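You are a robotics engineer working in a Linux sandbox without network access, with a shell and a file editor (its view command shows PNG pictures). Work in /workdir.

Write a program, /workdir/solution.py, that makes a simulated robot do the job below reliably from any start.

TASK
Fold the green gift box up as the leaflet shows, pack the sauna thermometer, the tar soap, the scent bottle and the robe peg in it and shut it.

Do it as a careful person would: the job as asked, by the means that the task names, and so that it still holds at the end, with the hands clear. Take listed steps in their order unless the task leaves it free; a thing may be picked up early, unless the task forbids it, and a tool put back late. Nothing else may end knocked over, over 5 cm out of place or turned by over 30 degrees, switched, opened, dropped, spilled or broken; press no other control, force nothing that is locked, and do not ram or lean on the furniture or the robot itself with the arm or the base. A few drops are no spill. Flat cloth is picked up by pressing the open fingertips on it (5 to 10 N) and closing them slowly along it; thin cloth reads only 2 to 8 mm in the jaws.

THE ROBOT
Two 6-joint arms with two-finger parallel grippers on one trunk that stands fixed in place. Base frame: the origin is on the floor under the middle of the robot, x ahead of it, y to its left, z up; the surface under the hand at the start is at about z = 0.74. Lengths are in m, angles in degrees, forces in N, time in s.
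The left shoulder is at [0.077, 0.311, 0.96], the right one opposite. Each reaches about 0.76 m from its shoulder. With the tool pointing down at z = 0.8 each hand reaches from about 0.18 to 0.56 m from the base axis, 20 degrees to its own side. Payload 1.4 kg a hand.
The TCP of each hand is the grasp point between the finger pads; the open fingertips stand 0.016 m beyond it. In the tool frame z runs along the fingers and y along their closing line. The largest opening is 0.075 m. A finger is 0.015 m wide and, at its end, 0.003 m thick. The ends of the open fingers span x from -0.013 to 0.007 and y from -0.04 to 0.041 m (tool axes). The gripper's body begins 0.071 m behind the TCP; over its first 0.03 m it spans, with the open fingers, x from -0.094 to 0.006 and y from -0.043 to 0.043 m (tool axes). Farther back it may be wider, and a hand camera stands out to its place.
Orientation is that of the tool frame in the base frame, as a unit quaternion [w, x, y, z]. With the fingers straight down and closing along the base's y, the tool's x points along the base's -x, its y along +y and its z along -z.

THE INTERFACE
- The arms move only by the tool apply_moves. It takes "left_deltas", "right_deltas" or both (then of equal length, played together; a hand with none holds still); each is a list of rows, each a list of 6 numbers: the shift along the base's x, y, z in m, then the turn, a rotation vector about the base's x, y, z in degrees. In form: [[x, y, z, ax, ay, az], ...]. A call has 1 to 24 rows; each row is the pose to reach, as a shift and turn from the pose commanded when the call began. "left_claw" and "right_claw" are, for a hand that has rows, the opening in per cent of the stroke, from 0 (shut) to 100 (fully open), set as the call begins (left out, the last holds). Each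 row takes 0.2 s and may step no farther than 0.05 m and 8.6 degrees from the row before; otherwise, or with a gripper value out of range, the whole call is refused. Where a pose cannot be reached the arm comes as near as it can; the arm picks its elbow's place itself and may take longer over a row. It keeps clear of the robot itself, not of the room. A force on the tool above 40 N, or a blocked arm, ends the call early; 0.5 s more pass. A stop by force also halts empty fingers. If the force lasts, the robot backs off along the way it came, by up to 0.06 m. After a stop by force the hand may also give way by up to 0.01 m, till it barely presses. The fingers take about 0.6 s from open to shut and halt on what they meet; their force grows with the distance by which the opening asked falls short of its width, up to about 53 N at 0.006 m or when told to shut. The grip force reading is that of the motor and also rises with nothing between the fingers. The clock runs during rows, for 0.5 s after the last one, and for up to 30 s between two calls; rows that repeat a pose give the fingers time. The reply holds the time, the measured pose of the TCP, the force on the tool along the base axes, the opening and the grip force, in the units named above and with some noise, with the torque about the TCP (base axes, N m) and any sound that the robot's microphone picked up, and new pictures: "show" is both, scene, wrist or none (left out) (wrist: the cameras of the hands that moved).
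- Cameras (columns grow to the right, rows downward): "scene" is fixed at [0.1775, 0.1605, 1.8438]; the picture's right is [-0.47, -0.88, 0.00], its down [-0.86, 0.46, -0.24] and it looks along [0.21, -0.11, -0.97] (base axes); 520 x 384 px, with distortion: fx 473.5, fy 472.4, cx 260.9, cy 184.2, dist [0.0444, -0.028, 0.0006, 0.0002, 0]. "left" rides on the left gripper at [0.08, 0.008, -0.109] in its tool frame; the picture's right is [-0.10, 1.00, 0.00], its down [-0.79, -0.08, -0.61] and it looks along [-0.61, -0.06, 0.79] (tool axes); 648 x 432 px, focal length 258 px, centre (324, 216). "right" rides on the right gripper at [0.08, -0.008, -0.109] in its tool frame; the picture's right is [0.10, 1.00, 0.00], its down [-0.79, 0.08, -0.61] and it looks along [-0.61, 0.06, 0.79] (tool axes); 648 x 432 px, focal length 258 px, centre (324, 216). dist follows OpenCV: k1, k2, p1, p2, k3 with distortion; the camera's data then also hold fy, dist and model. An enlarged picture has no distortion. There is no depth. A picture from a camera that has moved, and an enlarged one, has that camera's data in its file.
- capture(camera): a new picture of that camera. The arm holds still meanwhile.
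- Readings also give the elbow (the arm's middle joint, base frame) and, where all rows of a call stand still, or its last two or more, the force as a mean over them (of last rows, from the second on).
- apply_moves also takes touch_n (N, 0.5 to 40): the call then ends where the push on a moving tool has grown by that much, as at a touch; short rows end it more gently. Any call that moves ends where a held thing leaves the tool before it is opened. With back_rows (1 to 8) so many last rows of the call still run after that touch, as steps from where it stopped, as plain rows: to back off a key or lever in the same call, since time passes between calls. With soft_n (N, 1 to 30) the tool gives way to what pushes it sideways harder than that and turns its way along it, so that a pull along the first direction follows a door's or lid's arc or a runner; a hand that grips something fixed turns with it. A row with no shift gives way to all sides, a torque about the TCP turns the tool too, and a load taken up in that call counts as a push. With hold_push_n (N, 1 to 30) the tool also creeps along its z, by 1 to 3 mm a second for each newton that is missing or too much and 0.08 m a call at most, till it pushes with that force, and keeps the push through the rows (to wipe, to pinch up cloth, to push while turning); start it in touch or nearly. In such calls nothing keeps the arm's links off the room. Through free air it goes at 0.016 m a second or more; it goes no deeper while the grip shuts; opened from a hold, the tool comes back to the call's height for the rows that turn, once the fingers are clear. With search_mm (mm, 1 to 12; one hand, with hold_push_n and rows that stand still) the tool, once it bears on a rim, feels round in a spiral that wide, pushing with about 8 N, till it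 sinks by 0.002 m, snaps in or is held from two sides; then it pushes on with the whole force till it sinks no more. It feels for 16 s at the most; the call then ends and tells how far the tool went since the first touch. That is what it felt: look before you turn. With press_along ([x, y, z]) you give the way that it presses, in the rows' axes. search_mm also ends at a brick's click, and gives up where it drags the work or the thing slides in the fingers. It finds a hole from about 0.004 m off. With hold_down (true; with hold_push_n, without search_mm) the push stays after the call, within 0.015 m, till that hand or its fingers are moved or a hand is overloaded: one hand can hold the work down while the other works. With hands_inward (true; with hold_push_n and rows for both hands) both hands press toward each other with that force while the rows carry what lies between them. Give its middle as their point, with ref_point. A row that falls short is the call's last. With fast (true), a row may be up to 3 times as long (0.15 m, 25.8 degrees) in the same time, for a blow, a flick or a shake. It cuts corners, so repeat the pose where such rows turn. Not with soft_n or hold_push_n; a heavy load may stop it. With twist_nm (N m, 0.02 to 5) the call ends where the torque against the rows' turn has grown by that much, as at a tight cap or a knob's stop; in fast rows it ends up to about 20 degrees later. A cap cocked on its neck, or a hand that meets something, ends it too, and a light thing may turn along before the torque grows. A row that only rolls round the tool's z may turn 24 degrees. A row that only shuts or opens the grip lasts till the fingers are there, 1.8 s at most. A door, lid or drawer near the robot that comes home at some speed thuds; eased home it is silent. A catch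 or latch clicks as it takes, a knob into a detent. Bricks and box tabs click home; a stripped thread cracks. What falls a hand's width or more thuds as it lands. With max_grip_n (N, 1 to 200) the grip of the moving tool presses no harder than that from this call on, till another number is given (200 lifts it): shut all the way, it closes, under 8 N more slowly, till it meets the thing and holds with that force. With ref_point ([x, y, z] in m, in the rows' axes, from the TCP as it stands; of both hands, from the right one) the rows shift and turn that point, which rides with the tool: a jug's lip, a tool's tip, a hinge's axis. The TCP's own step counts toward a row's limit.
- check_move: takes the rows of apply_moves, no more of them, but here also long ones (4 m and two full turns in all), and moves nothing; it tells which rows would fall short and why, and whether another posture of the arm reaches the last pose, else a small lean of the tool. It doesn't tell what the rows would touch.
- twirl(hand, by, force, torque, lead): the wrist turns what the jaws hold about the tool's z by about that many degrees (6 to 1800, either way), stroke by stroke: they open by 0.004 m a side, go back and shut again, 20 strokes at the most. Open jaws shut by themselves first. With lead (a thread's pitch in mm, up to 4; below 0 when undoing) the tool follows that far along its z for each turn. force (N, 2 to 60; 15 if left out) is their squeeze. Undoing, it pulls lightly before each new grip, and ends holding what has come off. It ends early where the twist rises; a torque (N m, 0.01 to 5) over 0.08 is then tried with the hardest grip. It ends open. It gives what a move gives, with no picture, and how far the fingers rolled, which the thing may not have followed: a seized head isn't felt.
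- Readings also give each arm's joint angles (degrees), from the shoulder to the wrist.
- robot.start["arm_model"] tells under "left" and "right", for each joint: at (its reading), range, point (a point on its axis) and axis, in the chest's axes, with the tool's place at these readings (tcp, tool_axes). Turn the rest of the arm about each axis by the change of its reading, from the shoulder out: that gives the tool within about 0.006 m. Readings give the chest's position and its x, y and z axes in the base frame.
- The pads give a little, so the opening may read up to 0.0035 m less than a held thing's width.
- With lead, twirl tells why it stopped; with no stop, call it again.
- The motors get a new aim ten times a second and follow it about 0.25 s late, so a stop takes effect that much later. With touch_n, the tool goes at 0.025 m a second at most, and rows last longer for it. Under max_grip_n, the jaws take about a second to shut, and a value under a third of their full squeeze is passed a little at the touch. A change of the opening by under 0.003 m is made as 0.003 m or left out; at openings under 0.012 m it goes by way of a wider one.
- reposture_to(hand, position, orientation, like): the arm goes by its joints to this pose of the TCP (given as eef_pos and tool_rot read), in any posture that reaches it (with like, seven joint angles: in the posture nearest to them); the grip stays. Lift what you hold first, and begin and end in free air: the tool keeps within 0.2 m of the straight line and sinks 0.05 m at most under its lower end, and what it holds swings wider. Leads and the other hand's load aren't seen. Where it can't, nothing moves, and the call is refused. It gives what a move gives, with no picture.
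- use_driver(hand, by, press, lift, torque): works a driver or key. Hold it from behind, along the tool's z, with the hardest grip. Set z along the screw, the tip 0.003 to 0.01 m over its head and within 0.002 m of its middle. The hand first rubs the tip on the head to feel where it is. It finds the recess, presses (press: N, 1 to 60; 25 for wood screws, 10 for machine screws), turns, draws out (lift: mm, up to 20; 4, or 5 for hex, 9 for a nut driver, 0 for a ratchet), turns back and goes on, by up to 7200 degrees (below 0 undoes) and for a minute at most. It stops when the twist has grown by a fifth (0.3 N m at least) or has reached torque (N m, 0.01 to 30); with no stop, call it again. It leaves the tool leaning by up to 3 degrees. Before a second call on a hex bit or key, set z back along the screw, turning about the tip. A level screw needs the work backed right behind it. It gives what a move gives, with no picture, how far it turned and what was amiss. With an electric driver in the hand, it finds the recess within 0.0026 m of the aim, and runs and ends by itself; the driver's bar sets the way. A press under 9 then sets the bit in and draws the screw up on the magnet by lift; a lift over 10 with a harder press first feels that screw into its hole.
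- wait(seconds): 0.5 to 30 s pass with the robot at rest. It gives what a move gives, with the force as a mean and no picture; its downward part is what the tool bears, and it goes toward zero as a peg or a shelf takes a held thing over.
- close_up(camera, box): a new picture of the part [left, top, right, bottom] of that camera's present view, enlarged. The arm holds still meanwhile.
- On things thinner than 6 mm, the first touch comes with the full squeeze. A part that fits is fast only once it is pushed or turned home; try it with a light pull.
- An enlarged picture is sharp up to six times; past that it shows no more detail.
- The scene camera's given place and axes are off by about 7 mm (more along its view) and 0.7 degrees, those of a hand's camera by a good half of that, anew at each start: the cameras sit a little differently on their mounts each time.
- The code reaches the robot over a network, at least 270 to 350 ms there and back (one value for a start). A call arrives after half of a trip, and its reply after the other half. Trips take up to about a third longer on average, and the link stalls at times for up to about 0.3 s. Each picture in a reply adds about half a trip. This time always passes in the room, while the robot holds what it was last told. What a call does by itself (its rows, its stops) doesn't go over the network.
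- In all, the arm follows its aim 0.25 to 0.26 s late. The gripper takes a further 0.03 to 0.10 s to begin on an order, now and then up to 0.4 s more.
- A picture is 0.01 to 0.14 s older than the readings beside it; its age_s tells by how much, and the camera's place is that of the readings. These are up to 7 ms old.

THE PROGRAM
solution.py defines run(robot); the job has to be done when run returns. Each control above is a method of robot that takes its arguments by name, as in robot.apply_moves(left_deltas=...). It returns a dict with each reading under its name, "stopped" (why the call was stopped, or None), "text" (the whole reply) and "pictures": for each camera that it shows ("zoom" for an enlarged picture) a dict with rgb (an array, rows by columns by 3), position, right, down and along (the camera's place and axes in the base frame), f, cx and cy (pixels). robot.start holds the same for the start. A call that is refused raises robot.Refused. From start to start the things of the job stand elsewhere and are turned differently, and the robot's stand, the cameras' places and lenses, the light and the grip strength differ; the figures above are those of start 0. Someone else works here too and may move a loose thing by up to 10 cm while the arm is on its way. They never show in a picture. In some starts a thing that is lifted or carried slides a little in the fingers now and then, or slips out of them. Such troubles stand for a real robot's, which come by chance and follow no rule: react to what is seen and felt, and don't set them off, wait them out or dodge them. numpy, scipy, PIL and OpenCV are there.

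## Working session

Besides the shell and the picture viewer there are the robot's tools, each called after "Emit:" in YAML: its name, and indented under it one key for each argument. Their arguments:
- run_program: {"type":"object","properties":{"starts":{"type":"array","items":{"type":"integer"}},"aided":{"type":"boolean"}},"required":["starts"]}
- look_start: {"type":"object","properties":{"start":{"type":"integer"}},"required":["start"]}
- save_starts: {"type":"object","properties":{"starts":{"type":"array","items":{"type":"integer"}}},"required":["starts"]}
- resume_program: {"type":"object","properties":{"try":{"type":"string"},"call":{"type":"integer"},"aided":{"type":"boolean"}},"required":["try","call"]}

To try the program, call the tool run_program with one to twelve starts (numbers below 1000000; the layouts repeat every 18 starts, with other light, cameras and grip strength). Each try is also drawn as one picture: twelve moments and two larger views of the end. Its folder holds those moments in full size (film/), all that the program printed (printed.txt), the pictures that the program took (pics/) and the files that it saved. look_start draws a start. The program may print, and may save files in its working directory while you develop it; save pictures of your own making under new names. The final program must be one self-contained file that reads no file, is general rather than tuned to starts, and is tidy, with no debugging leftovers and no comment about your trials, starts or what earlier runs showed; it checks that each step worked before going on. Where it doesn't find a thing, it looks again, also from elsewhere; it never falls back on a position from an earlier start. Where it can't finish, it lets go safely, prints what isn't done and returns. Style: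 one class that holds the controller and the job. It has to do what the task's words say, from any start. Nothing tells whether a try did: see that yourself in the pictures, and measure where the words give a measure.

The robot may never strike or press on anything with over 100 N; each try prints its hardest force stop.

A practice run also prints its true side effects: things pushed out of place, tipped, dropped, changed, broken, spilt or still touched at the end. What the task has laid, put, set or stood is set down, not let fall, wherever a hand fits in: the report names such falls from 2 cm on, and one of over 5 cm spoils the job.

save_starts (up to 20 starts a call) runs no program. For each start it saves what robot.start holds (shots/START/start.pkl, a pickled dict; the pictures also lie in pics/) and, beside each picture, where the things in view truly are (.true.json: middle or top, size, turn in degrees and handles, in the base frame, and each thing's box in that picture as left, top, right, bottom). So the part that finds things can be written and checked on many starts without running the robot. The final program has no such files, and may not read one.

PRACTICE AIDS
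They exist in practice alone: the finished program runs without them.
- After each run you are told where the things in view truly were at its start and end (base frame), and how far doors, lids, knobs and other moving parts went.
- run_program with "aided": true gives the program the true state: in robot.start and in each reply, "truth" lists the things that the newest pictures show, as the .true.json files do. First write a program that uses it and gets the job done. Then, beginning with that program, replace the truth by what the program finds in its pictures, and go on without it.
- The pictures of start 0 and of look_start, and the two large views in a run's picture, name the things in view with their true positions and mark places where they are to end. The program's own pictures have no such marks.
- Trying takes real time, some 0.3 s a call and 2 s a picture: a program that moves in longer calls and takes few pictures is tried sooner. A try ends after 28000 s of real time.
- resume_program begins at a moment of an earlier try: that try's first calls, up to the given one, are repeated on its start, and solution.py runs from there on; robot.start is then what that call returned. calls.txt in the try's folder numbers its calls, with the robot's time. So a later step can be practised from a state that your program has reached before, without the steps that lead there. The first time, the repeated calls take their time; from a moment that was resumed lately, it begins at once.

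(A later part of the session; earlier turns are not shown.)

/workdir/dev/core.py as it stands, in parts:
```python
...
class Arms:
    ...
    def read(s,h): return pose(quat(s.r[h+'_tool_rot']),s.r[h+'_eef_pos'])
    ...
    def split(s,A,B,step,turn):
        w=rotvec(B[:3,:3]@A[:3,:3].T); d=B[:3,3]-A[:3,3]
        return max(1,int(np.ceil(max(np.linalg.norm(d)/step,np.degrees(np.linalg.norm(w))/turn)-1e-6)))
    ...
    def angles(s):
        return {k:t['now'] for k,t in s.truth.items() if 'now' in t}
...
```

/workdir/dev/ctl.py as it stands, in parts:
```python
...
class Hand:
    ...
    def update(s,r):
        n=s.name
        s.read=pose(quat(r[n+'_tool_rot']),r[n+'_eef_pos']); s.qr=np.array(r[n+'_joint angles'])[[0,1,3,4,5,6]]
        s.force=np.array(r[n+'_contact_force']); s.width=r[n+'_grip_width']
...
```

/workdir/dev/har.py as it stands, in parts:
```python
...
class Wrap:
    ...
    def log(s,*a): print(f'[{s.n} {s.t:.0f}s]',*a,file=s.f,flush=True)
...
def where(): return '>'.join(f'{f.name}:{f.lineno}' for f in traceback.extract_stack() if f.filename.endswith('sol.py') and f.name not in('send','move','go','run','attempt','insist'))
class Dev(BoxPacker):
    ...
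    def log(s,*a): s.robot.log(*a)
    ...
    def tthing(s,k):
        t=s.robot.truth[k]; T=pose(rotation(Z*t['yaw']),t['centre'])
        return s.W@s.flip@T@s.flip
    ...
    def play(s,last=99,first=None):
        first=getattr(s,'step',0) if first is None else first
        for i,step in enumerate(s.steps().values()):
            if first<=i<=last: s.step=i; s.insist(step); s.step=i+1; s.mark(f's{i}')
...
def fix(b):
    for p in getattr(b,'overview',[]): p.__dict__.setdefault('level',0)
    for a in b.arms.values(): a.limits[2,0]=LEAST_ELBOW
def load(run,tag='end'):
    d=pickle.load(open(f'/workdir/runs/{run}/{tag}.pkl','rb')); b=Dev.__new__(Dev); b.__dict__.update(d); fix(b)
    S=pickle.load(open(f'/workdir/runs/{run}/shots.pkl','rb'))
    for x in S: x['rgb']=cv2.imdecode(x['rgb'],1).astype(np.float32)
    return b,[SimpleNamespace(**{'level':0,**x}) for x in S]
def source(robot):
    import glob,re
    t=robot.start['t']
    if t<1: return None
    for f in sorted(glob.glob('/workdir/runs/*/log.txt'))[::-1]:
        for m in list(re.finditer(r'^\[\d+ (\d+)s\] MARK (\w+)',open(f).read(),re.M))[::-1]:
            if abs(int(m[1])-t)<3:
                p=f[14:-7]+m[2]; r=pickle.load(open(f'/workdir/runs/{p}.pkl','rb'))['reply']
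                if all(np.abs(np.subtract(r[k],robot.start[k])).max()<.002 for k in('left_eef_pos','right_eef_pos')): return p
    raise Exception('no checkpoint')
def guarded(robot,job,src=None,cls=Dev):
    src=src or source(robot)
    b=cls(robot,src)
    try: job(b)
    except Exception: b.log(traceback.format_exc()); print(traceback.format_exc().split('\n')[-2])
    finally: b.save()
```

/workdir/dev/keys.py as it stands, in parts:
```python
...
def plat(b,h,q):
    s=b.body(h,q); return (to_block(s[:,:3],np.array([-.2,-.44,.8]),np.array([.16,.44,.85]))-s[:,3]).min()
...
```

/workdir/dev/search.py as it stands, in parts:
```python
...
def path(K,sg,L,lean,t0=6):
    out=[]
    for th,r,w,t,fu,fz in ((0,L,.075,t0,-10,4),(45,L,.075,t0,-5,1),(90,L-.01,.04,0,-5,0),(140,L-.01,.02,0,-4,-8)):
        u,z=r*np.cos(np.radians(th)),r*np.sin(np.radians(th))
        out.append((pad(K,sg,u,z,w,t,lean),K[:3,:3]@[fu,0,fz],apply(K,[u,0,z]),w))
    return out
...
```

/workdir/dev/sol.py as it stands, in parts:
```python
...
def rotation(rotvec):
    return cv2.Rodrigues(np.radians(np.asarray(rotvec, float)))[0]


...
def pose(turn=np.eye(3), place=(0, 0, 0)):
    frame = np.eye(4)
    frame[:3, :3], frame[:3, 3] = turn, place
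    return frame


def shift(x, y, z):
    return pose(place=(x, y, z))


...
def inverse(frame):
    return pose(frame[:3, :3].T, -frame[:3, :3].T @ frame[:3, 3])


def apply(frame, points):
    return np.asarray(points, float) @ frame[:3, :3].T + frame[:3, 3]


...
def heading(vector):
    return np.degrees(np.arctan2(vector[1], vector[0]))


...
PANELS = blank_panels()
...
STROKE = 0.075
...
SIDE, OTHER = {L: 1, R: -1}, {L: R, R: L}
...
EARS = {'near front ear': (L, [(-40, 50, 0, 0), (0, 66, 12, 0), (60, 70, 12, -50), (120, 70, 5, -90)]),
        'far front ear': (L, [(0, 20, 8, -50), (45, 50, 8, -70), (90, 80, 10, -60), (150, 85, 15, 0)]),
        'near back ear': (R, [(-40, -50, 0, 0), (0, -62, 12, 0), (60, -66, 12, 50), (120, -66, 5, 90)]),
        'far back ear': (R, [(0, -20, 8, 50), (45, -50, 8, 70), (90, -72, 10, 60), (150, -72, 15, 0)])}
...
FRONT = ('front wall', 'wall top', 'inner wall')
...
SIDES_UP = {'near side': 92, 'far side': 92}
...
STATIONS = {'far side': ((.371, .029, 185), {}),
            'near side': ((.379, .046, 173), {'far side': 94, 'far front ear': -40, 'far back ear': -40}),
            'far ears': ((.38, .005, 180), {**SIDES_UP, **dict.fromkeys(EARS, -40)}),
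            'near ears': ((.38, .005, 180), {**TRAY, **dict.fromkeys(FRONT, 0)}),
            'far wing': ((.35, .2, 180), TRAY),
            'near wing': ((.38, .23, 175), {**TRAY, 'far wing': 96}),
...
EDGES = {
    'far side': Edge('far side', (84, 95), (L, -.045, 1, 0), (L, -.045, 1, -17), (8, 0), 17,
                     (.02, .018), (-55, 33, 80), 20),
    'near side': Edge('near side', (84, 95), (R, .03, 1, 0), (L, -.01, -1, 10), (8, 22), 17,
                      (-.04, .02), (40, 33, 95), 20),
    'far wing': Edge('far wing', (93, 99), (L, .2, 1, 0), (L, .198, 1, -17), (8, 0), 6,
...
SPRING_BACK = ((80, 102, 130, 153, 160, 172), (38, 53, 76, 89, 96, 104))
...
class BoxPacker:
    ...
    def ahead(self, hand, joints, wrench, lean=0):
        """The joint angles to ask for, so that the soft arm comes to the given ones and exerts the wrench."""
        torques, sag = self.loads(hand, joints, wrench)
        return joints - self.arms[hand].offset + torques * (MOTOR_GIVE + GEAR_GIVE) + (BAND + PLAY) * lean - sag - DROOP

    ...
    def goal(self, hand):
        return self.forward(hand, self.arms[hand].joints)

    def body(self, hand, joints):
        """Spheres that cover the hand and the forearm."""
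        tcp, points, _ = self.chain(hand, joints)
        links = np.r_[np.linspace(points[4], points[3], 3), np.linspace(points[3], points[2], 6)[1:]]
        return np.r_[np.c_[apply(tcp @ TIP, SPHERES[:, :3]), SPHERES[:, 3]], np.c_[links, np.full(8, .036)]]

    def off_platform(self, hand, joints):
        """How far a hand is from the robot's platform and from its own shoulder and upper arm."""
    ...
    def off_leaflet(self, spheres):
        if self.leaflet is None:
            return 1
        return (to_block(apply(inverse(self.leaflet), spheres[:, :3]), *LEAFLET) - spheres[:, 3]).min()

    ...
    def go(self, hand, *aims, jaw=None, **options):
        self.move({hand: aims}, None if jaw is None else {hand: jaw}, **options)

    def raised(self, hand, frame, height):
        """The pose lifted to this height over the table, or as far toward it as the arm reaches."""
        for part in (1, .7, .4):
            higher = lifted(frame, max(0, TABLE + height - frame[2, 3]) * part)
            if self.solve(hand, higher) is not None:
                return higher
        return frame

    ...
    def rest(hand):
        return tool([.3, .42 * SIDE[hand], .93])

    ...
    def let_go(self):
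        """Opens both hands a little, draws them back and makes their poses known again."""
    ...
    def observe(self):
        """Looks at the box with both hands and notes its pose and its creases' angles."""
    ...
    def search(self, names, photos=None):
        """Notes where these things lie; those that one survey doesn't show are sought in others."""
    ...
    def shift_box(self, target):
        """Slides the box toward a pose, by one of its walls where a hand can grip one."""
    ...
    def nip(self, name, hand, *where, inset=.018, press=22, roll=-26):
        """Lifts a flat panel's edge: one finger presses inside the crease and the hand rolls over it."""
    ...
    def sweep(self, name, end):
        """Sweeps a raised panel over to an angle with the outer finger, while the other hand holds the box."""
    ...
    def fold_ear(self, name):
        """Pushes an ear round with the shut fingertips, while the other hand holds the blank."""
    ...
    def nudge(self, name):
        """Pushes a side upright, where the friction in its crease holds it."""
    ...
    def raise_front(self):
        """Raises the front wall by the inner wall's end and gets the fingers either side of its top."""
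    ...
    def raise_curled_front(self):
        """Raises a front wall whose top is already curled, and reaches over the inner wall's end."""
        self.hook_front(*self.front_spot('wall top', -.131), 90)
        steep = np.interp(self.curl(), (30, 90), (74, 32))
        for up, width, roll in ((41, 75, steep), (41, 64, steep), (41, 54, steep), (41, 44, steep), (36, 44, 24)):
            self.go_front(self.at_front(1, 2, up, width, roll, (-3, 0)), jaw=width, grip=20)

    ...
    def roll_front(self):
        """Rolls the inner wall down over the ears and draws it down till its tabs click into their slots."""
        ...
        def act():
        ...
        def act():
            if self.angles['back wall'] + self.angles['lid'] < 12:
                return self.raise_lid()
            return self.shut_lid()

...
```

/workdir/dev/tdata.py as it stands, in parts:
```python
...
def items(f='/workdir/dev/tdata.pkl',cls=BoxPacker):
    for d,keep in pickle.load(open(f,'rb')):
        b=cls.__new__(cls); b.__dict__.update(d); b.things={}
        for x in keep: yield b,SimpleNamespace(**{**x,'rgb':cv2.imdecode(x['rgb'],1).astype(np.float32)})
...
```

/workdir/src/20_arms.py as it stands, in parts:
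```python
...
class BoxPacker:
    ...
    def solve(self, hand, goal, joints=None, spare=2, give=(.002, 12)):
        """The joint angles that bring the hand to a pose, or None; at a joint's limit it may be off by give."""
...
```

View /workdir/runs/129_start315/film.png

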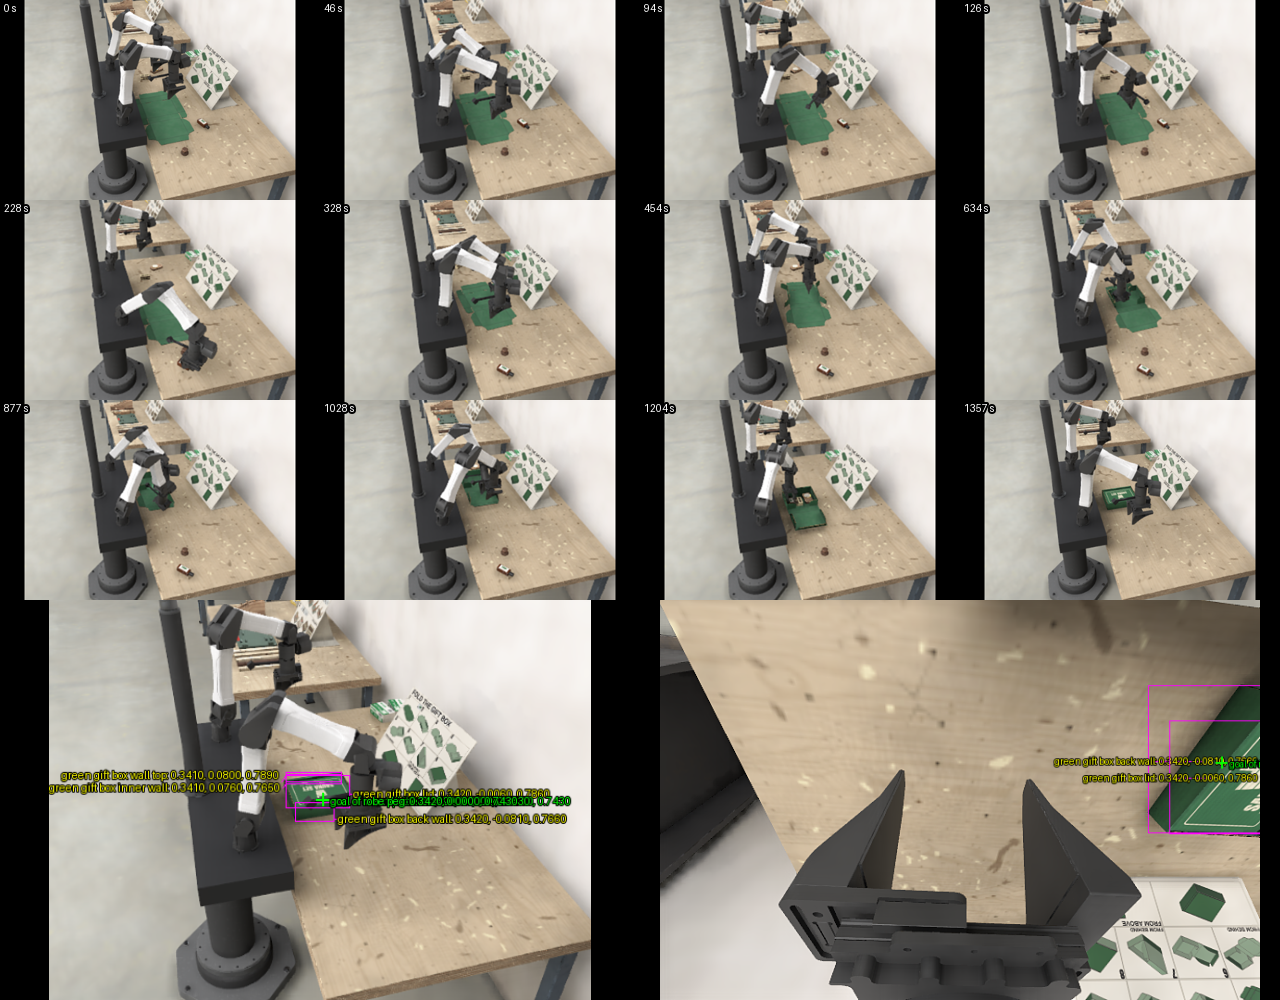

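```bash
cd /workdir; cat src/30_see.py
```

```text
    # ------------------------------------------------------------------ seeing the box

    @staticmethod
    def drawn(view, angles):
        """The mask of the box's green faces in a picture; view is the box frame in the camera's frame."""
        mask, frames = np.zeros((432, 648), np.uint8), list(panel_frames(angles).values())[1:]
        for number in np.argsort([frame[2] @ [*face.mean(0), 1] for frame, (face, _) in zip(frames, POLYGONS)]):
            frame, (face, cuts) = view @ frames[number], POLYGONS[number]
            for corners, colour in ((cuts, 0), (face[None] + Z * CARD * (frame[:3, 2] @ frame[:3, 3] < 0), 1)):
                pixels = np.clip(project(apply(frame, corners)) - .5, -4000, 4000) * 8
                cv2.fillPoly(mask, pixels.astype(np.int32), colour, shift=3)
        return mask

    @staticmethod
    def rim_pixels(view, angles, numbers, points):
        """Pixels of points on numbered panels, on the faces that are turned to the camera."""
        frames = (view @ np.array(list(panel_frames(angles).values())[1:]))[numbers]
        facing = (frames[:, :3, 2] * frames[:, :3, 3]).sum(1, keepdims=True) < 0
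        return project((frames[:, :3, :3] @ (points + facing * Z * CARD)[..., None])[..., 0] + frames[:, :3, 3])

    def outline(self, view, angles):
        """The rim points that lie on the box's outline in a picture, their pixels and outward normals."""
        mask, pixels = self.drawn(view, angles), self.rim_pixels(view, angles, RIM_PANEL, RIM)
        way = self.rim_pixels(view, angles, RIM_PANEL, RIM + RIM_WAY * .001) - pixels
        normals = way[:, ::-1] * [1, -1] / (np.linalg.norm(way, axis=1, keepdims=True) + 1e-9)
        steps = np.array([2.5, 4, 6])[:, None] * normals[:, None]
        ahead, behind = (~sample(mask, pixels[:, None] + sign * steps).any(1) for sign in (1, -1))
        normals[behind] *= -1
        keep = (ahead != behind) & in_picture(pixels) & (np.linalg.norm(way, axis=1) > .15)
        return RIM_PANEL[keep], RIM[keep], pixels[keep], normals[keep]

    @staticmethod
    def edge_strengths(photo, pixels, normals, steps):
        """How sharply green card gives way to table at each step along the normals."""
        if not hasattr(photo, 'green'):
            photo.green = cv2.GaussianBlur(greenness(photo.rgb), (0, 0), .7)
            photo.red = cv2.GaussianBlur(photo.rgb[..., 0] - photo.rgb[..., 1], (0, 0), .6)
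        spots = pixels[:, None] + normals[:, None] * steps[:, None]
        out = normals[:, None]
        rise = sample(photo.red, spots + out) - sample(photo.red, spots - out)
        card = sample(photo.green, spots - 3 * out) > .06
        table = sample(photo.green, spots + 3 * out) < -.02
        return rise * (card & table & in_picture(spots + 3 * out, 1))

    def fit(self, photos, scene, spread, most):
        """Fits the box's outline to photos.

        scene maps the unknowns, which are zero to within spread, to the box frame in each camera's frame
        and to the creases' angles. The outline may be off by most pixels. Gives the unknowns, their
        covariance and the number of points that fit.
        """
        values = np.zeros(len(spread))
        for reach in (reach for reach in (60, 45, 30, 20, 12, 8, 5, 3, 3) if reach <= most):
            views, angles = scene(values)
            matches = []
            for photo, view in zip(photos, views):
                numbers, points, pixels, normals = self.outline(view, angles)
                steps = np.arange(-reach, reach + .1, .5)
                strength = (self.edge_strengths(photo, pixels, normals, steps) if len(points)
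                            else np.zeros((0, len(steps))))
                best = np.clip(strength.argmax(1), 1, len(steps) - 2)
                low, peak, high = (strength[np.arange(len(best)), best + index] for index in (-1, 0, 1))
                offset = steps[best] + np.clip((low - high) / np.minimum(low - 2 * peak + high, -1e-6), -1, 1) / 4
                matches.append([part[peak > 8] for part in (numbers, points, pixels + normals * offset[:, None],
                                                            normals)])

            def misses(guess):
                views, angles = scene(guess)
                return np.concatenate([((target - self.rim_pixels(view, angles, numbers, points)) * normals).sum(1)
                                       for view, (numbers, points, target, normals) in zip(views, matches)])

            miss = misses(values)
            slopes = np.array([(miss - misses(values + step)) * 100 for step in np.diag(spread) / 100]).T
            for _ in range(4):
                weight = 1 / (1 + (miss / max(.6, reach / 5)) ** 2)
                normal = slopes.T @ (slopes * weight[:, None]) + np.eye(len(spread))
                values = values + spread * np.linalg.solve(normal, slopes.T @ (weight * miss) - values / spread)
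                miss = misses(values)
        return values, np.linalg.inv(normal) * np.outer(spread, spread), int((np.abs(miss) < 1).sum())

    def fit_blank(self, photo, box, most=60):
        """Finds the flat blank in the camera's own frame; gives the number of points that fit."""
        guess = inverse(self.camera(photo)) @ box

        def scene(values):
            return [pose(rotation(values[3:]), values[:3]) @ guess], {}

        values, photo.doubt, count = self.fit([photo], scene, np.repeat([.02, 6], 3), most)
        photo.view = scene(values)[0][0]
        return count

    def from_above(self, photo, image, height=0):
        """An image of a photo's size laid out on the table, and which cells it shows."""
        points = apply(inverse(self.camera(photo)), GRID + Z * height)
        pixels = np.clip(project(points), -99, 999)
        free = sample(self.unhidden(photo), pixels) > 0
        return sample(image, pixels), in_picture(pixels) & free & (points[..., 2] > .05)

    def steep(self, photo):
        """The cells on which a photo looks down steeply."""
        eye = self.camera(photo)[:3, 3]
        return eye[2] - TABLE > .48 * np.linalg.norm(eye - GRID, axis=2)

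    def unhidden(self, photo):
        """The mask of the pixels that the hand's own gripper leaves free."""
        if not hasattr(photo, 'free'):
            photo.free = np.ones((432, 648), np.uint8)
            photo.free[305:, 185:490] = 0
            for side in (-1, 1):
                finger = [(x, side * (photo.width / 2 + y), TIP[2, 3] - depth)
                          for depth, thick in ((-.003, .006), (.03, .014), (.05, .024), (.075, .03))
                          for x in (.009, -.009 - 1.2 * depth) for y in (-.003, thick)]
                corners = project(apply(inverse(self.arms[photo.hand].mount), finger))
                cv2.fillConvexPoly(photo.free, cv2.convexHull(corners.astype(np.int32)), 0)
        return photo.free

    def share(self, photos, colour, height=0):
        """For each cell, in what share of the photos it shows a colour, and in how many it is seen."""
        votes = views = 0
        for photo in photos:
            green, warm = greenness(photo.rgb), warmth(photo.rgb)
            shows = {'green': green > .08, 'white': (np.abs(green) < .08) & (warm < .075),
                     'table': (green < -.015) & (green > -.13) & (warm > .085)}[colour]
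            shows, seen = self.from_above(photo, shows.astype(np.float32), height)
            votes, views = votes + shows * seen, views + seen
        return (votes / (views + .5)).astype(np.float32), views

    def find_leaflet(self, photos):
        """The leaflet's frame, or None."""
        rows = [(self.share(photos, colour, apply(LEAFLET_LEAN, [0, 0, up])[2])[0],
                 apply(LEAFLET_LEAN, [[0, y, up] for y in places]) + X * ahead)
                for (ahead, up), colour, places in LEAFLET_ROWS]
        found, best = None, .4 * sum(len(points) for _, points in rows)
        for yaw in np.arange(-90, 91, 1.5):
            score = 0
            for image, points in rows:
                for down, right in apply(pose(rotation(Z * yaw)), points)[:, :2] / CELL:
                    score = score + cv2.warpAffine(image, np.array([[1, 0, -right], [0, 1, -down]]), (400, 250))
            if score.max() > best:
                found, best = on_table(*GRID.reshape(-1, 3)[score.argmax(), :2], yaw) @ LEAFLET_LEAN, score.max()
        return found

    def map_table(self, photos):
        """Notes for each cell how far it is from anything that is neither table nor the blank."""
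        for photo in photos:
            self.bare |= (self.share([photo], 'table')[0] > .4) & self.steep(photo)
        blank = cv2.dilate(self.footprint(self.first_box, {}), np.ones((7, 7)))
        table = ndimage.binary_closing(self.bare | (blank > 0), iterations=2)
        labels = ndimage.label(ndimage.binary_opening(table, iterations=3))[0]
        table = labels == labels[cells(self.first_box[:3, 3])]
        if self.leaflet is not None:
            behind = apply(LEAFLET_LEAN @ inverse(self.leaflet), GRID)
            table &= (behind[..., 0] < 0) | (np.abs(behind[..., 1]) > LEAFLET[1, 1])
        self.room = ndimage.distance_transform_edt(np.pad(ndimage.binary_fill_holes(table), 1))[1:-1, 1:-1] * CELL

    @staticmethod
    def footprint(box, angles, names=PANELS):
        """The cells of the table that these panels cover."""
        mask = np.zeros(GRID.shape[:2], np.uint8)
        frames = panel_frames(angles)
        for name in names:
            corners = apply(box @ frames[name], np.pad(PANELS[name].outline, ((0, 0), (0, 1))))
            cv2.fillPoly(mask, [np.round((corners - GRID[0, 0])[:, 1::-1] / CELL).astype(np.int32)], 1)
        return mask

    def survey(self, further=False):
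        """Photos of the whole table from both hands; further ones are taken from elsewhere."""
        photos = []
        for x, y, yaw, tilt in SURVEYS[further]:
            goals = {hand: tool([x, y * side, TABLE + .26], yaw * side, tilt, yaw * side)
                     for hand, side in SIDE.items()}
            goals = {hand: goal if self.reaches(hand, goal) else self.rest(hand) for hand, goal in goals.items()}
            self.travel(goals, {L: 0, R: 0}, hold=2)
            photos += [self.photo(L), self.photo(R)]
        return photos

    def find_blank(self, photos):
        """The flat blank's pose, or None."""
        evidence = np.sign(self.share(photos, 'green')[0] - self.share(photos, 'table')[0])
        scores = []
        for yaw in range(0, 360, 4):
            mask = self.footprint(on_table(*GRID[125, 200, :2], yaw), {})[35:216, 110:291]
            score = cv2.filter2D(evidence, -1, 2. * mask - cv2.dilate(mask, np.ones((9, 9))))
            scores.append((score.max() / mask.sum(), yaw, GRID.reshape(-1, 3)[score.argmax()]))
        best = max(scores, key=lambda entry: entry[0])
        other = max((entry for entry in scores if abs((entry[1] - best[1]) % 360 - 180) < 30),
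                    key=lambda entry: entry[0])
        found, most = None, 150
        for _, yaw, place in (best, other):
            counts = [self.fit_blank(photo, on_table(*place[:2], yaw)) for photo in photos[:4]]
            if sum(counts) > most:
                most, photo = sum(counts), photos[np.argmax(counts)]
                box = self.camera(photo) @ photo.view
                found = on_table(*box[:2, 3], heading(box[:, 0]))
        return found

    # ------------------------------------------------------------------ calibration

    def sight_fingertips(self, hand):
        """Notes the directions in which the hand's camera sees its open fingertips."""
        arm = self.arms[hand]
        picture = self.robot.close_up(camera=arm.name, box=[216, 130, 432, 274])['pictures']['zoom']
        image = cv2.GaussianBlur(self.straightened(hand, picture), (0, 0), .75)
        centre = np.array([image.shape[1] - picture['cx'] if self.mirrored else picture['cx'], picture['cy']])
        zoom = picture['f'] / FOCAL
        arm.apexes = np.array([(APEX + Y * arm.width / 2) * [1, side, 1] for side in (-1, 1)])
        arm.sights = []
        for column, row in centre + (project(apply(inverse(arm.mount), arm.apexes)) - CENTRE) * zoom:
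            left, top = int(max(0, column - 24 * zoom)), int(max(0, row - 24 * zoom))
            window = image[top:int(row + 34 * zoom), left:int(column + 24 * zoom)]
            grey = (np.abs(greenness(window)) < .09) & (window[..., 1] < 1.45 * arm.white[1] + 12)
            labels = ndimage.label(ndimage.binary_opening(grey, np.ones((3, 3))))[0]
            rows, columns = np.nonzero(labels == np.bincount(labels[-1], labels[-1] > 0).argmax())
            apex = [left + columns[rows < rows.min() + 2.5 * zoom].mean() + .5, top + rows.min()]
            arm.sights.append((apex - centre) / zoom + CENTRE)

    def blank_photos(self, hand, count, chance):
        """Photos of the flat blank from varied postures of one arm."""
        photos, side = [], SIDE[hand]
        spots = (tool(apply(self.box, [0, y, .07]), -60 * side, tilt, -60 * side)
                 for tilt in (0, 20, 40) for y in (.07, .15, 0, .22, -.05, .28))
        self.travel({hand: next((spot for spot in spots if self.reaches(hand, spot, .03)), self.rest(hand))},
                    {hand: STROKE}, hold=2)
        self.sight_fingertips(hand)
        for _ in range(3000):
            place = apply(self.box, chance.uniform([-.13, -.12, .07], [.13, .22, .13]))
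            goal = tool(place, chance.uniform(-135, 45) * side, chance.uniform(0, 35), chance.uniform(0, 360))
            if place[1] * side < -.12 or not self.reaches(hand, goal, .035):
                continue
            view = inverse(goal @ inverse(TIP) @ self.arms[hand].mount) @ self.box
            pixels = self.outline(view, {})[2]
            if (pixels[:, 1] < 230).sum() < 170:
                continue
            if self.attempt(partial(self.travel, {hand: goal}, {hand: 0}, hold=2)):
                photos.append(self.photo(hand))
            if len(photos) == count:
                break
        self.park(hand)
        return photos

    def calibrate(self, photos, most):
        """Finds the joints' offsets, the cameras' mounts, the arms' bases and the blank's pose.

        Gives how many of the photos then agree.
        """
        box = self.box
        photos = [photo for photo in photos if self.fit_blank(photo, box, most) > 80]
        spread = np.r_[np.tile(np.repeat([2.5, .0045, .45, .005], [6, 3, 3, 3]), 2), .05, .05, 10]
        least = np.diag(np.repeat([.0005, .09], 3) ** 2)
        whiten = [np.linalg.inv(np.linalg.cholesky(.3 * photo.doubt + least)) for photo in photos]

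        def misses(scaled):
            values = scaled * spread
            self.box = box @ pose(rotation(Z * values[32]), (*values[30:32], 0))
            parts = [scaled]
            for hand, own in ((L, values[:15]), (R, values[15:30])):
                arm = self.arms[hand]
                arm.joints = arm.joints + own[:6] - arm.offset
                arm.offset, arm.base = own[:6], shift(*own[12:])
                arm.mount = MOUNT[hand] @ pose(rotation(own[9:12]), own[6:9])
                parts.append((project(apply(inverse(arm.mount), arm.apexes)) - arm.sights).ravel() / .26)
            for photo, weights in zip(photos, whiten):
                error = photo.view @ inverse(self.box) @ self.camera(photo)
                parts.append(weights @ np.r_[error[:3, 3], rotvec(error)])
            return np.concatenate(parts)

        def slopes(scaled):
            return np.array([misses(scaled + step) - misses(scaled - step) for step in np.eye(33) * .01]).T / .02

        best = least_squares(misses, np.zeros(33), slopes, loss='soft_l1', max_nfev=40)
        errors = np.abs(misses(best.x)[41:]).reshape(-1, 6).max(1)
        return (errors < 10).sum()

    # ------------------------------------------------------------------ following the box

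    def evidence(self, photo):
        """For each pixel, from 1 for green card to -1 for anything else; grippers count as 0."""
        green, dark = greenness(photo.rgb), photo.rgb[..., 1] < 1.6 * self.arms[photo.hand].white[1]
        gripper = (np.abs(green) < .05) & (warmth(photo.rgb) < .04) & dark
        green = np.clip((green - .04) / .06, -1, 1)
        grown = cv2.dilate(green, cv2.getStructuringElement(cv2.MORPH_CROSS, (3, 3)))
        return (green + grown) / 2 * self.unhidden(photo) * ~gripper

    def measure(self, photos, names):
        """Notes the box's pose and the angles of the named creases."""
        views = [inverse(self.camera(photo)) @ self.box for photo in photos]
        evidence = list(map(self.evidence, photos))
        first, ways = np.array([0., 0, 0] + [self.angles[name] for name in names]), np.eye(3 + len(names))
        trades = [ways[3 + names.index(PANELS[name].parent)] - 1.3 * way for name, way in zip(names, ways[3:])
                  if PANELS[name].parent in names and 'ear' not in name]

        def state(values):
            move = pose(rotation(Z * values[2] / 2.5), (*values[:2] / 1000, 0))
            return move, {**self.angles, **dict(zip(names, values[3:]))}

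        def cover(values):
            move, angles = state(values)
            return (sum(image[self.drawn(view @ move, angles) > 0].sum() for view, image in zip(views, evidence))
                    - 15 * np.sqrt(np.abs(values - first)).sum())

        def climb(values, steps, ways):
            best = cover(values)
            for step, way, sign in product(steps, ways, (1, -1)):
                while (better := cover(values + sign * step * way)) > best:
                    values, best = values + sign * step * way, better
            return values

        def scene(changes):
            move, angles = state(values + changes[:len(values)])
            slips = changes[len(values):].reshape(-1, 6)
            return [pose(rotation(slip[3:]), slip[:3]) @ view @ move for slip, view in zip(slips, views)], angles

        def scan(values, *groups):
            chosen = [np.isin(['x', 'y', 'yaw', *names], group) for group in groups]
            if np.sum(chosen) < sum(map(len, groups)):
                return values
            angles = product(range(-48 * (groups[0][0] in EARS), 126, 6 * len(groups)), repeat=len(groups))
            return max([values] + [np.select(chosen, choice, values) for choice in angles], key=cover)

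        def settle(values):
            for _ in range(2):
                values = climb(values, (24, 12, 6, 3), ways[:3])
                for groups in (*CHAINS, *([[name]] for name in names)):
                    values = scan(values, *groups)
                values = climb(values, (8, 4, 2), [*ways, *trades])
            return values

        starts = np.unique([first, *(scan(first, *groups) for groups in CHAINS)], axis=0)
        values = max(map(settle, starts), key=cover)
        spread = np.r_[np.full(len(values), 4.), np.tile(np.repeat([.0007, .15], 3), len(photos))]
        move, self.angles = state(values + self.fit(photos, scene, spread, 8)[0][:len(values)])
        self.box = self.box @ move

    def check_box(self, hand):
        """Makes sure that the box still lies where it was last seen."""
        before = self.box
        self.measure([self.photo(hand)], ())
        seen, self.box = self.box, before
        if apart(before, seen)[0] > .015:
            raise RuntimeError('the box is not where it was')

    def observe(self):
        """Looks at the box with both hands and notes its pose and its creases' angles."""
        def view(hand, x, y, yaws):
            views = (self.over_box([x, y + out * SIDE[hand], up], -yaw * SIDE[hand])
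                     for out in (0, .04, -.04, .08, .12) for up in (.17, .14) for yaw in yaws)
            return next((view for view in views if self.reaches(hand, view, .02)), self.rest(hand))

        upright, raised = self.angles['front wall'] > 70, 'lid' in self.loose
        ears = any(name in EARS for name in self.loose)
        self.travel({L: view(L, 0, -.04 if upright and not raised else -.12, (80, 50)),
                     R: view(R, 0, .34 if raised else .22 if ears else .26, (80, 50))},
                    dict.fromkeys(SIDE, 0 if ears else STROKE), hold=2)
        photos = [self.photo(L), self.photo(R)]
        if 'wall top' in self.loose:
            self.travel({L: view(L, .05, .01, (0, 20))}, hold=2)
            photos.append(self.photo(L))
        self.measure(photos, self.loose)
```

```bash
cd /workdir; grep -H "has moved\|moved" runs/1[12]*/log.txt | cut -c1-200 | head; echo; grep -H "check err" runs/12[24789]*/log.txt | awk -F'check err ' '{split($2,a,","); if (a[1]*a[1]+a[2]*a[2]>49) print $0}' | cut -c1-100 | head -20; echo; for d in runs/12[24789]_*; do grep -H -A3 "left the tool" $d/log.txt | grep TROUBLE | grep carry | sed 's/runs\///; s/\/log.txt//; s/TROUBLE stopped in//; s/achieve:[0-9]*>//g; s/attempt:[0-9]*>//g; s/>go:[0-9]*//; s/>move:[0-9]*>send:[0-9]*//; s/: the held thing left the tool.*|//' | cut -c1-120; done
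```

```text
runs/122_start233/log.txt:[205 527s] check err -6,5,-0.7
runs/122_start236/log.txt:[545 1256s] check err -2,7,0.1
runs/122_start238/log.txt:[219 522s] check err -13,-5,-0.2
runs/122_start239/log.txt:[140 351s] check err 4,9,-0.0
runs/122_start239/log.txt:[158 384s] check err -17,-132,-8.9
runs/122_start239/log.txt:[170 408s] check err -9,-5,-0.8
runs/122_start239/log.txt:[188 441s] check err 16,28,-0.6
runs/122_start239/log.txt:[200 465s] check err -10,-5,-0.3
runs/122_start239/log.txt:[218 498s] check err -30,-152,-19.3
runs/122_start239/log.txt:[230 522s] check err -10,-5,-0.5
runs/122_start239/log.txt:[248 555s] check err 26,25,-4.1
runs/122_start239/log.txt:[271 603s] check err -11,-7,-0.3
runs/122_start239/log.txt:[289 636s] check err 28,30,-3.7
runs/122_start239/log.txt:[301 660s] check err -11,-8,-0.3
runs/122_start239/log.txt:[319 693s] check err 19,16,-3.6
runs/122_start239/log.txt:[331 716s] check err -11,-8,-0.3
runs/122_start239/log.txt:[349 750s] check err 27,31,-3.6
runs/122_start239/log.txt:[361 774s] check err -11,-7,-0.3
runs/122_start239/log.txt:[379 807s] check err 26,24,-4.3
runs/122_start239/log.txt:[402 854s] check err -11,-7,-0.3

122_start242:[450 1088s]  row 5 (left hand) <lambda>:1433>bring:1396>carry:1337>send:605
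122_start248:[436 1030s]  row 5 (left hand) <lambda>:1433>bring:1396>carry:1337>send:605
124_start263:[115 275s]  row 6 (left hand) <lambda>:1435>bring:1411>carry:1352>travel:661>send:611
124_start263:[132 310s]  row 7 (left hand) <lambda>:1435>bring:1411>carry:1352>travel:661>send:611
128_start307:[524 1200s]  row 1 (left hand) carry:1361>travel:665>send:615
128_start309:[565 1324s]  row 5 (left hand) carry:1360>send:615
128_start313:[87 233s]  row 7 (left hand) carry:1361>travel:665>send:615
128_start313:[104 267s]  row 1 (left hand) carry:1361>travel:665>send:615
129_start314:[499 1178s]  row 5 (right hand) carry:1360>send:615
129_start320:[518 1240s]  row 5 (right hand) carry:1360>send:615
```

```bash
cd /workdir; ls -d runs/12[0-6]*| tr '\n' ' '; echo; N=12 tools/sm 122_start239; cat runs/122_start239/printed.txt | tail -3; tail -5 runs/122_start239/log.txt | cut -c1-200; tools/wl 122_start239 128 262 | grep -v "^[0-9]* [a-z_]*[0-9][0-9] " | cut -c1-150 | head -50
```

```text
runs/120_start230 runs/121_start230 runs/122_start233 runs/122_start236 runs/122_start238 runs/122_start239 runs/122_start240 runs/122_start241 runs/122_start242 runs/122_start243 runs/122_start246 runs/122_start248 runs/123_start233 runs/124_start252 runs/124_start253 runs/124_start255 runs/124_start262 runs/124_start263 runs/124_start265 runs/124_start266 runs/124_start267 runs/124_start268 runs/124_start269 runs/125_start270 runs/125_start271 runs/125_start272 runs/125_start273 runs/125_start274 runs/125_start275 runs/125_start276 runs/125_start277 runs/125_start278 runs/125_start279 runs/126_start252 
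== 122_start239 s0@65 s1@95 s2@98 s3@138 s4@736 s5@779 s6@820 s7@881 s8@917 s9@952 s10@975 s11@985 s12@1004 s13@1024 s14@1043 s15@1062 s16@1096 s17@1097 end@1097 
[144 361s] TROUBLE a pose is out of the left hand's reach | shift_box:1256>move:575
[158 384s] TROUBLE the box is not where it was | shift_box:1250>approach:1267>check_box:1034
[174 419s] TROUBLE a pose is out of the left hand's reach | shift_box:1256>move:575
[188 441s] TROUBLE the box is not where it was | shift_box:1250>approach:1267>check_box:1034
[204 476s] TROUBLE a pose is out of the left hand's reach | shift_box:1256>move:575
[218 498s] TROUBLE the box is not where it was | shift_box:1250>approach:1267>check_box:1034
[234 533s] TROUBLE a pose is out of the left hand's reach | shift_box:1256>move:575
[248 555s] TROUBLE the box is not where it was | shift_box:1250>approach:1267>check_box:1034
[259 579s] TROUBLE stopped in row 17 (right hand): the arm was blocked (arm near the robot's body) | fold:1549>nip:1466>approach:1265>travel:654>send:605
[275 614s] TROUBLE a pose is out of the left hand's reach | shift_box:1256>move:575
[289 636s] TROUBLE the box is not where it was | shift_box:1250>approach:1267>check_box:1034
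[305 671s] TROUBLE a pose is out of the left hand's reach | shift_box:1256>move:575
[1093 2326s] ~ shut34 flap=85 b[-1 -1] r[1 0 0]w75F3
[1096 2332s] seen 0.351,0.004,180 e1,2,-0.1 bw=88 lid=95 flap=85(+3)
[1096 2332s] MARK s16
[1097 2338s] MARK s17
[1097 2338s] MARK end
138 344s] seen 0.371,0.030,184 e0,0,0.1 fs=90 ffe=-37 fbe=-37
138 344s] MARK s3
140 351s] check err 4,9,-0.0
144 361s] TROUBLE a pose is out of the left hand's reach | attempt:1851><lambda>:1260>shift_box:1256>go:608>move:575
156 378s] seen 0.310,0.157,184 e20,-20,-0.6 ns=0(+124) nfe=0(+17)
158 384s] check err -17,-132,-8.9
158 384s] TROUBLE the box is not where it was | attempt:1851><lambda>:1260>shift_box:1250>approach:1267>check_box:1034
168 402s] seen 0.316,0.161,186 e0,-0,0.1 
170 408s] check err -9,-5,-0.8
174 419s] TROUBLE a pose is out of the left hand's reach | attempt:1851><lambda>:1260>shift_box:1256>go:608>move:575
186 435s] seen 0.308,0.161,183 e19,-20,-0.6 ns=0(+124) nfe=0(+4)
188 441s] check err 16,28,-0.6
188 441s] TROUBLE the box is not where it was | attempt:1851><lambda>:1260>shift_box:1250>approach:1267>check_box:1034
198 459s] seen 0.322,0.164,184 e0,-0,0.1 
200 465s] check err -10,-5,-0.3
204 476s] TROUBLE a pose is out of the left hand's reach | attempt:1851><lambda>:1260>shift_box:1256>go:608>move:575
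216 492s] seen 0.309,0.159,183 e21,-29,-0.8 ns=0(+125) nfe=0(+4)
218 498s] check err -30,-152,-19.3
218 498s] TROUBLE the box is not where it was | attempt:1851><lambda>:1260>shift_box:1250>approach:1267>check_box:1034
228 516s] seen 0.312,0.163,186 e0,-0,0.1 
230 522s] check err -10,-5,-0.5
234 533s] TROUBLE a pose is out of the left hand's reach | attempt:1851><lambda>:1260>shift_box:1256>go:608>move:575
246 550s] seen 0.309,0.160,184 e20,-23,-0.7 ns=1(+123) nfe=0(+5)
248 555s] check err 26,25,-4.1
248 555s] TROUBLE the box is not where it was | attempt:1851><lambda>:1260>shift_box:1250>approach:1267>check_box:1034
258 573s] seen 0.321,0.163,185 e0,0,0.1 
259 579s] TEXT ["stopped in row 17 (right hand): the arm was blocked (arm near the robot's body); the commanded pose is now the measured one"] rows 18
259 579s] TROUBLE stopped in row 17 (right hand): the arm was blocked (arm near the robot's body); the commanded pose is now the measured one | attemp
```

```bash
cd /workdir; ls -la --time-style=full-iso runs/122_start239/log.txt | cut -c30-; grep -n -A24 "def shift_box" bak/src_1712/40_handle.py; tools/wl 122_start239 138 147 | cut -c1-140
```

```text
1 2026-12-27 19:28:22.647357542 +0000 runs/122_start239/log.txt
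95:    def shift_box(self, target):
96-        """Slides the box toward a pose, by one of its walls where a hand can grip one."""
97-        walls = ['front wall'] if self.angles['inner wall'] > 75 else [name for name in SIDES_UP if self.angles[name] > 70]
98-        for part, lean, hand, wall, along, finger in product((1, .5, .25), (0, 17, -17), SIDE, walls, (0, -.045, .045), (1, -1)):
99-            start, end = self.wall_grip(wall, along, finger, lean), blend(self.box, target, part)
100-            stops = [blend(self.box, end, part) @ inverse(self.box) @ start for part in (0, .33, .67, 1)]
101-            if all(self.reaches(hand, lifted(stop, up), .005) for stop in stops[::3] for up in (0, .04)):
102-                break
103-        else:
104-            return self.slide_blank(target)
105-        self.approach({hand: start}, {hand: .03})
106-        self.go(hand, start)
107-        self.go(hand, start, jaw=0, grip=25, hold=2)
108-        self.go(hand, *stops, step=.015, turn=3, hold=1)
109-        self.box = end
110-        self.go(hand, stops[-1], stops[-1], jaw=.028, grip=200, hold=2)
111-        self.go(hand, self.raised(hand, stops[-1], .08), step=.02)
112-
113-    def place_box(self, station):
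114-        target = self.stations[station]
115-        self.achieve(None, lambda: self.shift_box(target), lambda: np.less(apart(self.box, target), (.006, 2.5)).all(), 8)
116-
117-    def approach(self, aims, jaws, height=.07):
118-        """Brings hands over their aims at the box; a hand with no aim goes aside."""
119-        self.travel({hand: self.raised(hand, aims[hand], height) if hand in aims else self.rest(hand)
138 344s] seen 0.371,0.030,184 e0,0,0.1 fs=90 ffe=-37 fbe=-37
138 344s] MARK s3
140 351s] check err 4,9,-0.0
141 shif51 b[0 0] l[0 0 -2]w30F7
142 shif52 b[2 0] l[1 -1 -3]w2F7
143 shif53 b[-7 -16] l[1 -1 -1]w2F8
144 shif55 b[3 1] l[2 -2 -4]w28F5
144 361s] TROUBLE a pose is out of the left hand's reach | attempt:1851><lambda>:1260>shift_box:1256>go:608>move:575
145 let_69 b[3 1] l[2 -2 -4]w48F4
146 let_69 b[3 1] r[4 1 2]w20F2
147 let_72 b[3 1] r[3 1 1]w20F2
```

```bash
cd /workdir; for f in src_1712 src_1940; do echo "== $f"; python3 - <<E
import re
s=open('bak/$f/20_arms.py').read()
for n in ('raised','let_go'):
    print(re.search(r'^    def '+n+r'\(.*?(?=^\n    (@|def |# ---)|\Z)',s,re.S|re.M)[0])
print([l.strip() for l in s.split('\n') if 'self.solve(hand, blend' in l or 'def solve' in l])
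E
done; tools/wl 122_start239 147 156 | cut -c1-140; grep -l "out of the" runs/12[4-9]*/log.txt runs/125*/printed.txt
```

```text
== src_1712
    def raised(self, hand, frame, height):
        """The pose lifted to this height over the table, or as far toward it as the arm reaches."""
        for part in (1, .7, .4):
            higher = lifted(frame, max(0, TABLE + height - frame[2, 3]) * part)
            if self.solve(hand, higher) is not None:
                return higher
        return frame

    def let_go(self):
        """Opens both hands a little, draws them back and makes their poses known again."""
        for opening in (.02, 0, 0):
            free = []
            for hand, arm in self.arms.items():
                with suppress(RuntimeError):
                    self.go(hand, self.goal(hand), jaw=arm.width + opening, grip=200, hold=1)
                with suppress(RuntimeError):
                    back = self.goal(hand) @ shift(0, 0, -.03)
                    self.go(hand, back, self.raised(hand, back, .11), step=.02)
                    free.append(hand)
            if len(free) == 2:
                with suppress(RuntimeError):
                    for hand in free:
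                        self.anchor(hand)
                    return self.park(L, R)

['def solve(self, hand, goal, joints=None, spare=2, give=12):', 'last = self.solve(hand, blend(start, end, part), last)']
== src_1940
    def raised(self, hand, frame, height):
        """The pose lifted to this height over the table, or as far toward it as the arm reaches."""
        for part in (1, .7, .4):
            higher = lifted(frame, max(0, TABLE + height - frame[2, 3]) * part)
            if self.solve(hand, higher) is not None:
                return higher
        return frame

    def let_go(self):
        """Opens both hands a little, draws them back and makes their poses known again."""
        for opening in (.02, 0, 0):
            free = []
            for hand, arm in self.arms.items():
                with suppress(RuntimeError):
                    self.go(hand, self.goal(hand), jaw=arm.width + opening, grip=200, hold=1)
                with suppress(RuntimeError):
                    back = self.goal(hand) @ shift(0, 0, -.03)
                    self.go(hand, back, self.raised(hand, back, .11), step=.02)
                    free.append(hand)
            if len(free) == 2:
                with suppress(RuntimeError):
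                    for hand in free:
                        self.anchor(hand)
                    return self.park(L, R)

['def solve(self, hand, goal, joints=None, spare=2, give=12):', 'last = self.solve(hand, blend(start, end, part), last)']
147 let_72 b[3 1] r[3 1 1]w20F2
148 let_69 b[3 1] l[2 -2 -4]w48F5
149 let_69 b[3 1] r[2 1 1]w20F2
150 let_72 b[3 1] r[2 1 2]w20F4
151 let_69 b[3 1] l[2 -2 -3]w48F4
152 let_69 b[3 1] r[2 1 2]w20F4
153 let_72 b[3 1] r[1 1 -1]w20F1
156 378s] seen 0.310,0.157,184 e20,-20,-0.6 ns=0(+124) nfe=0(+17)
```

```bash
cd /workdir; nproc; cat > dev/fuzz.py <<'E'
"""kinematic fuzz: which moves can't be solved, from saved states with the box displaced"""
import sys,glob,collections; sys.path.insert(0,'/workdir/dev')
from har import *
from multiprocessing import Pool
class K(BoxPacker):
    def send(s,paths,options):
        for h,p in paths.items():
            a=s.arms[h]; js=np.array([a.joints]+[j for j,_ in p])
            s.worst=max(s.worst,np.abs(np.diff(js,axis=0)).max())
            for j,w in p[::3]+p[-1:]:
                s.gap=min(s.gap,(s.off_leaflet(s.body(h,j)),'leaflet',where().split('>')[-2:]))
                s.plat=min(s.plat,(s.off_platform(h,s.ahead(h,j,w)),where().split('>')[-2:]))
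            a.joints,a.wrench=p[-1]
            c=options.get(a.name+'_claw')
            if c is not None: a.width=max(.009,c/100*STROKE)
    def tip(s,h): return s.goal(h)
    def check_box(s,h): pass
    def wait(s,t): pass
    def anchor(s,h): pass
    def photo(s,h,level=0): pass
    def measure(s,p,n): pass
def job(a):
    f,seed=a; rng=np.random.default_rng(seed); out=[]
    d=pickle.load(open(f,'rb')); b=K.__new__(K); b.__dict__.update(d); fix(b)
    def near(st,k=1): b.box=b.stations[st]@pose(rotation(Z*rng.uniform(-3,3)*k),(*rng.uniform(-.008,.008,2)*k,0))
    def do(tag,act):
        b.worst=0; b.gap=(1,); b.plat=(1,)
        for h in SIDE: b.arms[h].joints=b.solve(h,b.rest(h)); b.arms[h].wrench=np.zeros(6)
        box=b.box
        try: act(); b.observe()
        except RuntimeError as e:
            w=[f'{t.name}:{t.lineno}' for t in traceback.extract_tb(e.__traceback__)][-3:]
            stuck=''
            for h in SIDE:
                try: back=b.goal(h)@shift(0,0,-.03); b.go(h,back,b.raised(h,back,.11),step=.02)
                except RuntimeError: stuck=' STUCK'
            out.append((tag,str(e)[:22]+stuck+' '+'>'.join(w),f[14:26],(*box[:2,3].round(3),round(heading(box[:,0])))))
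        if b.gap[0]<-.004: out.append((tag,'leaflet '+'>'.join(b.gap[2]),f[14:26],round(b.gap[0],3)))
        if b.plat[0]<-.004: out.append((tag,'platform '+'>'.join(b.plat[1]),f[14:26],round(b.plat[0],3)))
        if b.worst>25: out.append((tag,'jump',f[14:26],round(b.worst)))
    def state(st,**more): b.angles={**dict.fromkeys(PANELS,0.),**STATIONS[st][1],**more}; b.loose=[]
    names=list(STATIONS)
    for prev,st in zip([None]+names,names):
        state(st)
        if prev: near(prev,1.8)
        else: b.box=b.first_box
        do('shift '+st,lambda:b.shift_box(b.stations[st]))
        state(st); near(st,2.5); do('adjust '+st,lambda:b.shift_box(b.stations[st]))
    for n,r in EDGES.items():
        state(r.station); near(r.station); do('nip '+n,lambda:b.nip(n,*r.nip))
        near(r.station,1.3); b.angles[n]=12; do('sweep '+n,lambda:b.sweep(n,np.interp(r.rest[1],*SPRING_BACK[::-1])))
        near(r.station); b.angles[n]=r.rest[0]-5; do('resweep '+n,lambda:b.sweep(n,4+np.interp(r.rest[1],*SPRING_BACK[::-1])))
    for n in EARS:
        state('far ears'); near(n.split()[0]+' ears'); b.loose=[*EARS]; do('ear '+n,lambda:b.fold_ear(n))
    for n in SIDES_UP:
        state('near ears',**{n:rng.choice([84,96])}); near(n.split()[0]+' ears'); do('nudge '+n,lambda:b.nudge(n))
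    state('near ears'); near('near ears'); b.loose=FRONT; do('lift',b.lift_front)
    near('near ears'); b.angles.update(zip(FRONT,(27,10,2))); do('raise',lambda:(b.raise_front(),b.roll_front()))
    near('near ears'); b.angles.update(zip(FRONT,(45,45,30))); do('curled',lambda:(b.raise_curled_front(),b.roll_front()))
    state('lid'); near('near ears'); do('press',b.press_front)
    state('lid',flap=55); near('lid',.5); b.loose=['back wall','lid']; do('raise lid',b.raise_lid)
    near('lid'); do('shut',b.shut_lid)
    return out
if __name__=='__main__':
    fs=sorted(glob.glob('/workdir/runs/12[89]_*/s0.pkl')); n=int(sys.argv[1])
    with Pool(int(sys.argv[2])) as p: R_=[x for r in p.map(job,[(f,i*100+k) for i,f in enumerate(fs) for k in range(n)]) for x in r]
    G=collections.defaultdict(list)
    for x in R_: G[x[:2]].append(x[2:])
    print(len(fs)*n,'jobs')
    for k,v in sorted(G.items()): print(len(v),*k,[(a[-3:],*np.ravel(b).tolist()) for a,b in v[:3]])
E
export OMP_NUM_THREADS=1 OPENBLAS_NUM_THREADS=1; time timeout 560 python3 dev/fuzz.py 1 $(nproc) 2>&1 | cut -c1-210 | tail -50
```

```text
2
18 jobs
1 sweep near side leaflet sweep:1545>hold_down:1511 [('309', -0.007)]
real	2m4.182s
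user	2m3.200s
sys	0m0.618s
```

```bash
cd /workdir; cat > solution.py <<'E'
import sys; sys.path.insert(0,'/workdir/dev')
from har import *
class T(Dev):
    drop=None
    def carry(s,name,hand,grip,goal,lift):
        d=s.__dict__.setdefault('dropped',set())
        s.drop=(name,hand) if s.step>=12 and lift>.06 and name not in d else None
        try: super().carry(name,hand,grip,goal,lift)
        finally: s.drop=None
    def send(s,paths,options):
        if s.drop and 'travel' in where():
            (name,hand),s.drop=s.drop,None; s.dropped.add(name)
            k=np.random.default_rng(int(s.robot.t*1000)).integers(4,11)
            super().send({h:p[:k] for h,p in paths.items()},options)
            s.go(hand,s.goal(hand),jaw=s.arms[hand].width+.004,grip=200,hold=3)
            s.photo(hand); t=s.robot.truth[name]
            s.log('DROP',name,hand,'row',k,'of',len(paths[hand]),'from',apply(inverse(s.box),s.tip(hand)[:3,3]).round(3),'to',apply(inverse(s.box),s.tthing(name)[:3,3]).round(3),'tilt',t['tilt'])
            raise RuntimeError('dropped')
        super().send(paths,options)
def job(b):
    b.play(11)
    for i in range(12,16):
        try: b.play(i,i)
        except Unfinished as e: b.log('FAILED',e); b.let_go(); b.things={k:(v if v is not None else b.tthing(k)) for k,v in b.things.items()}
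def run(robot): guarded(robot, job, cls=T)
E
```

```text
(no output)
```

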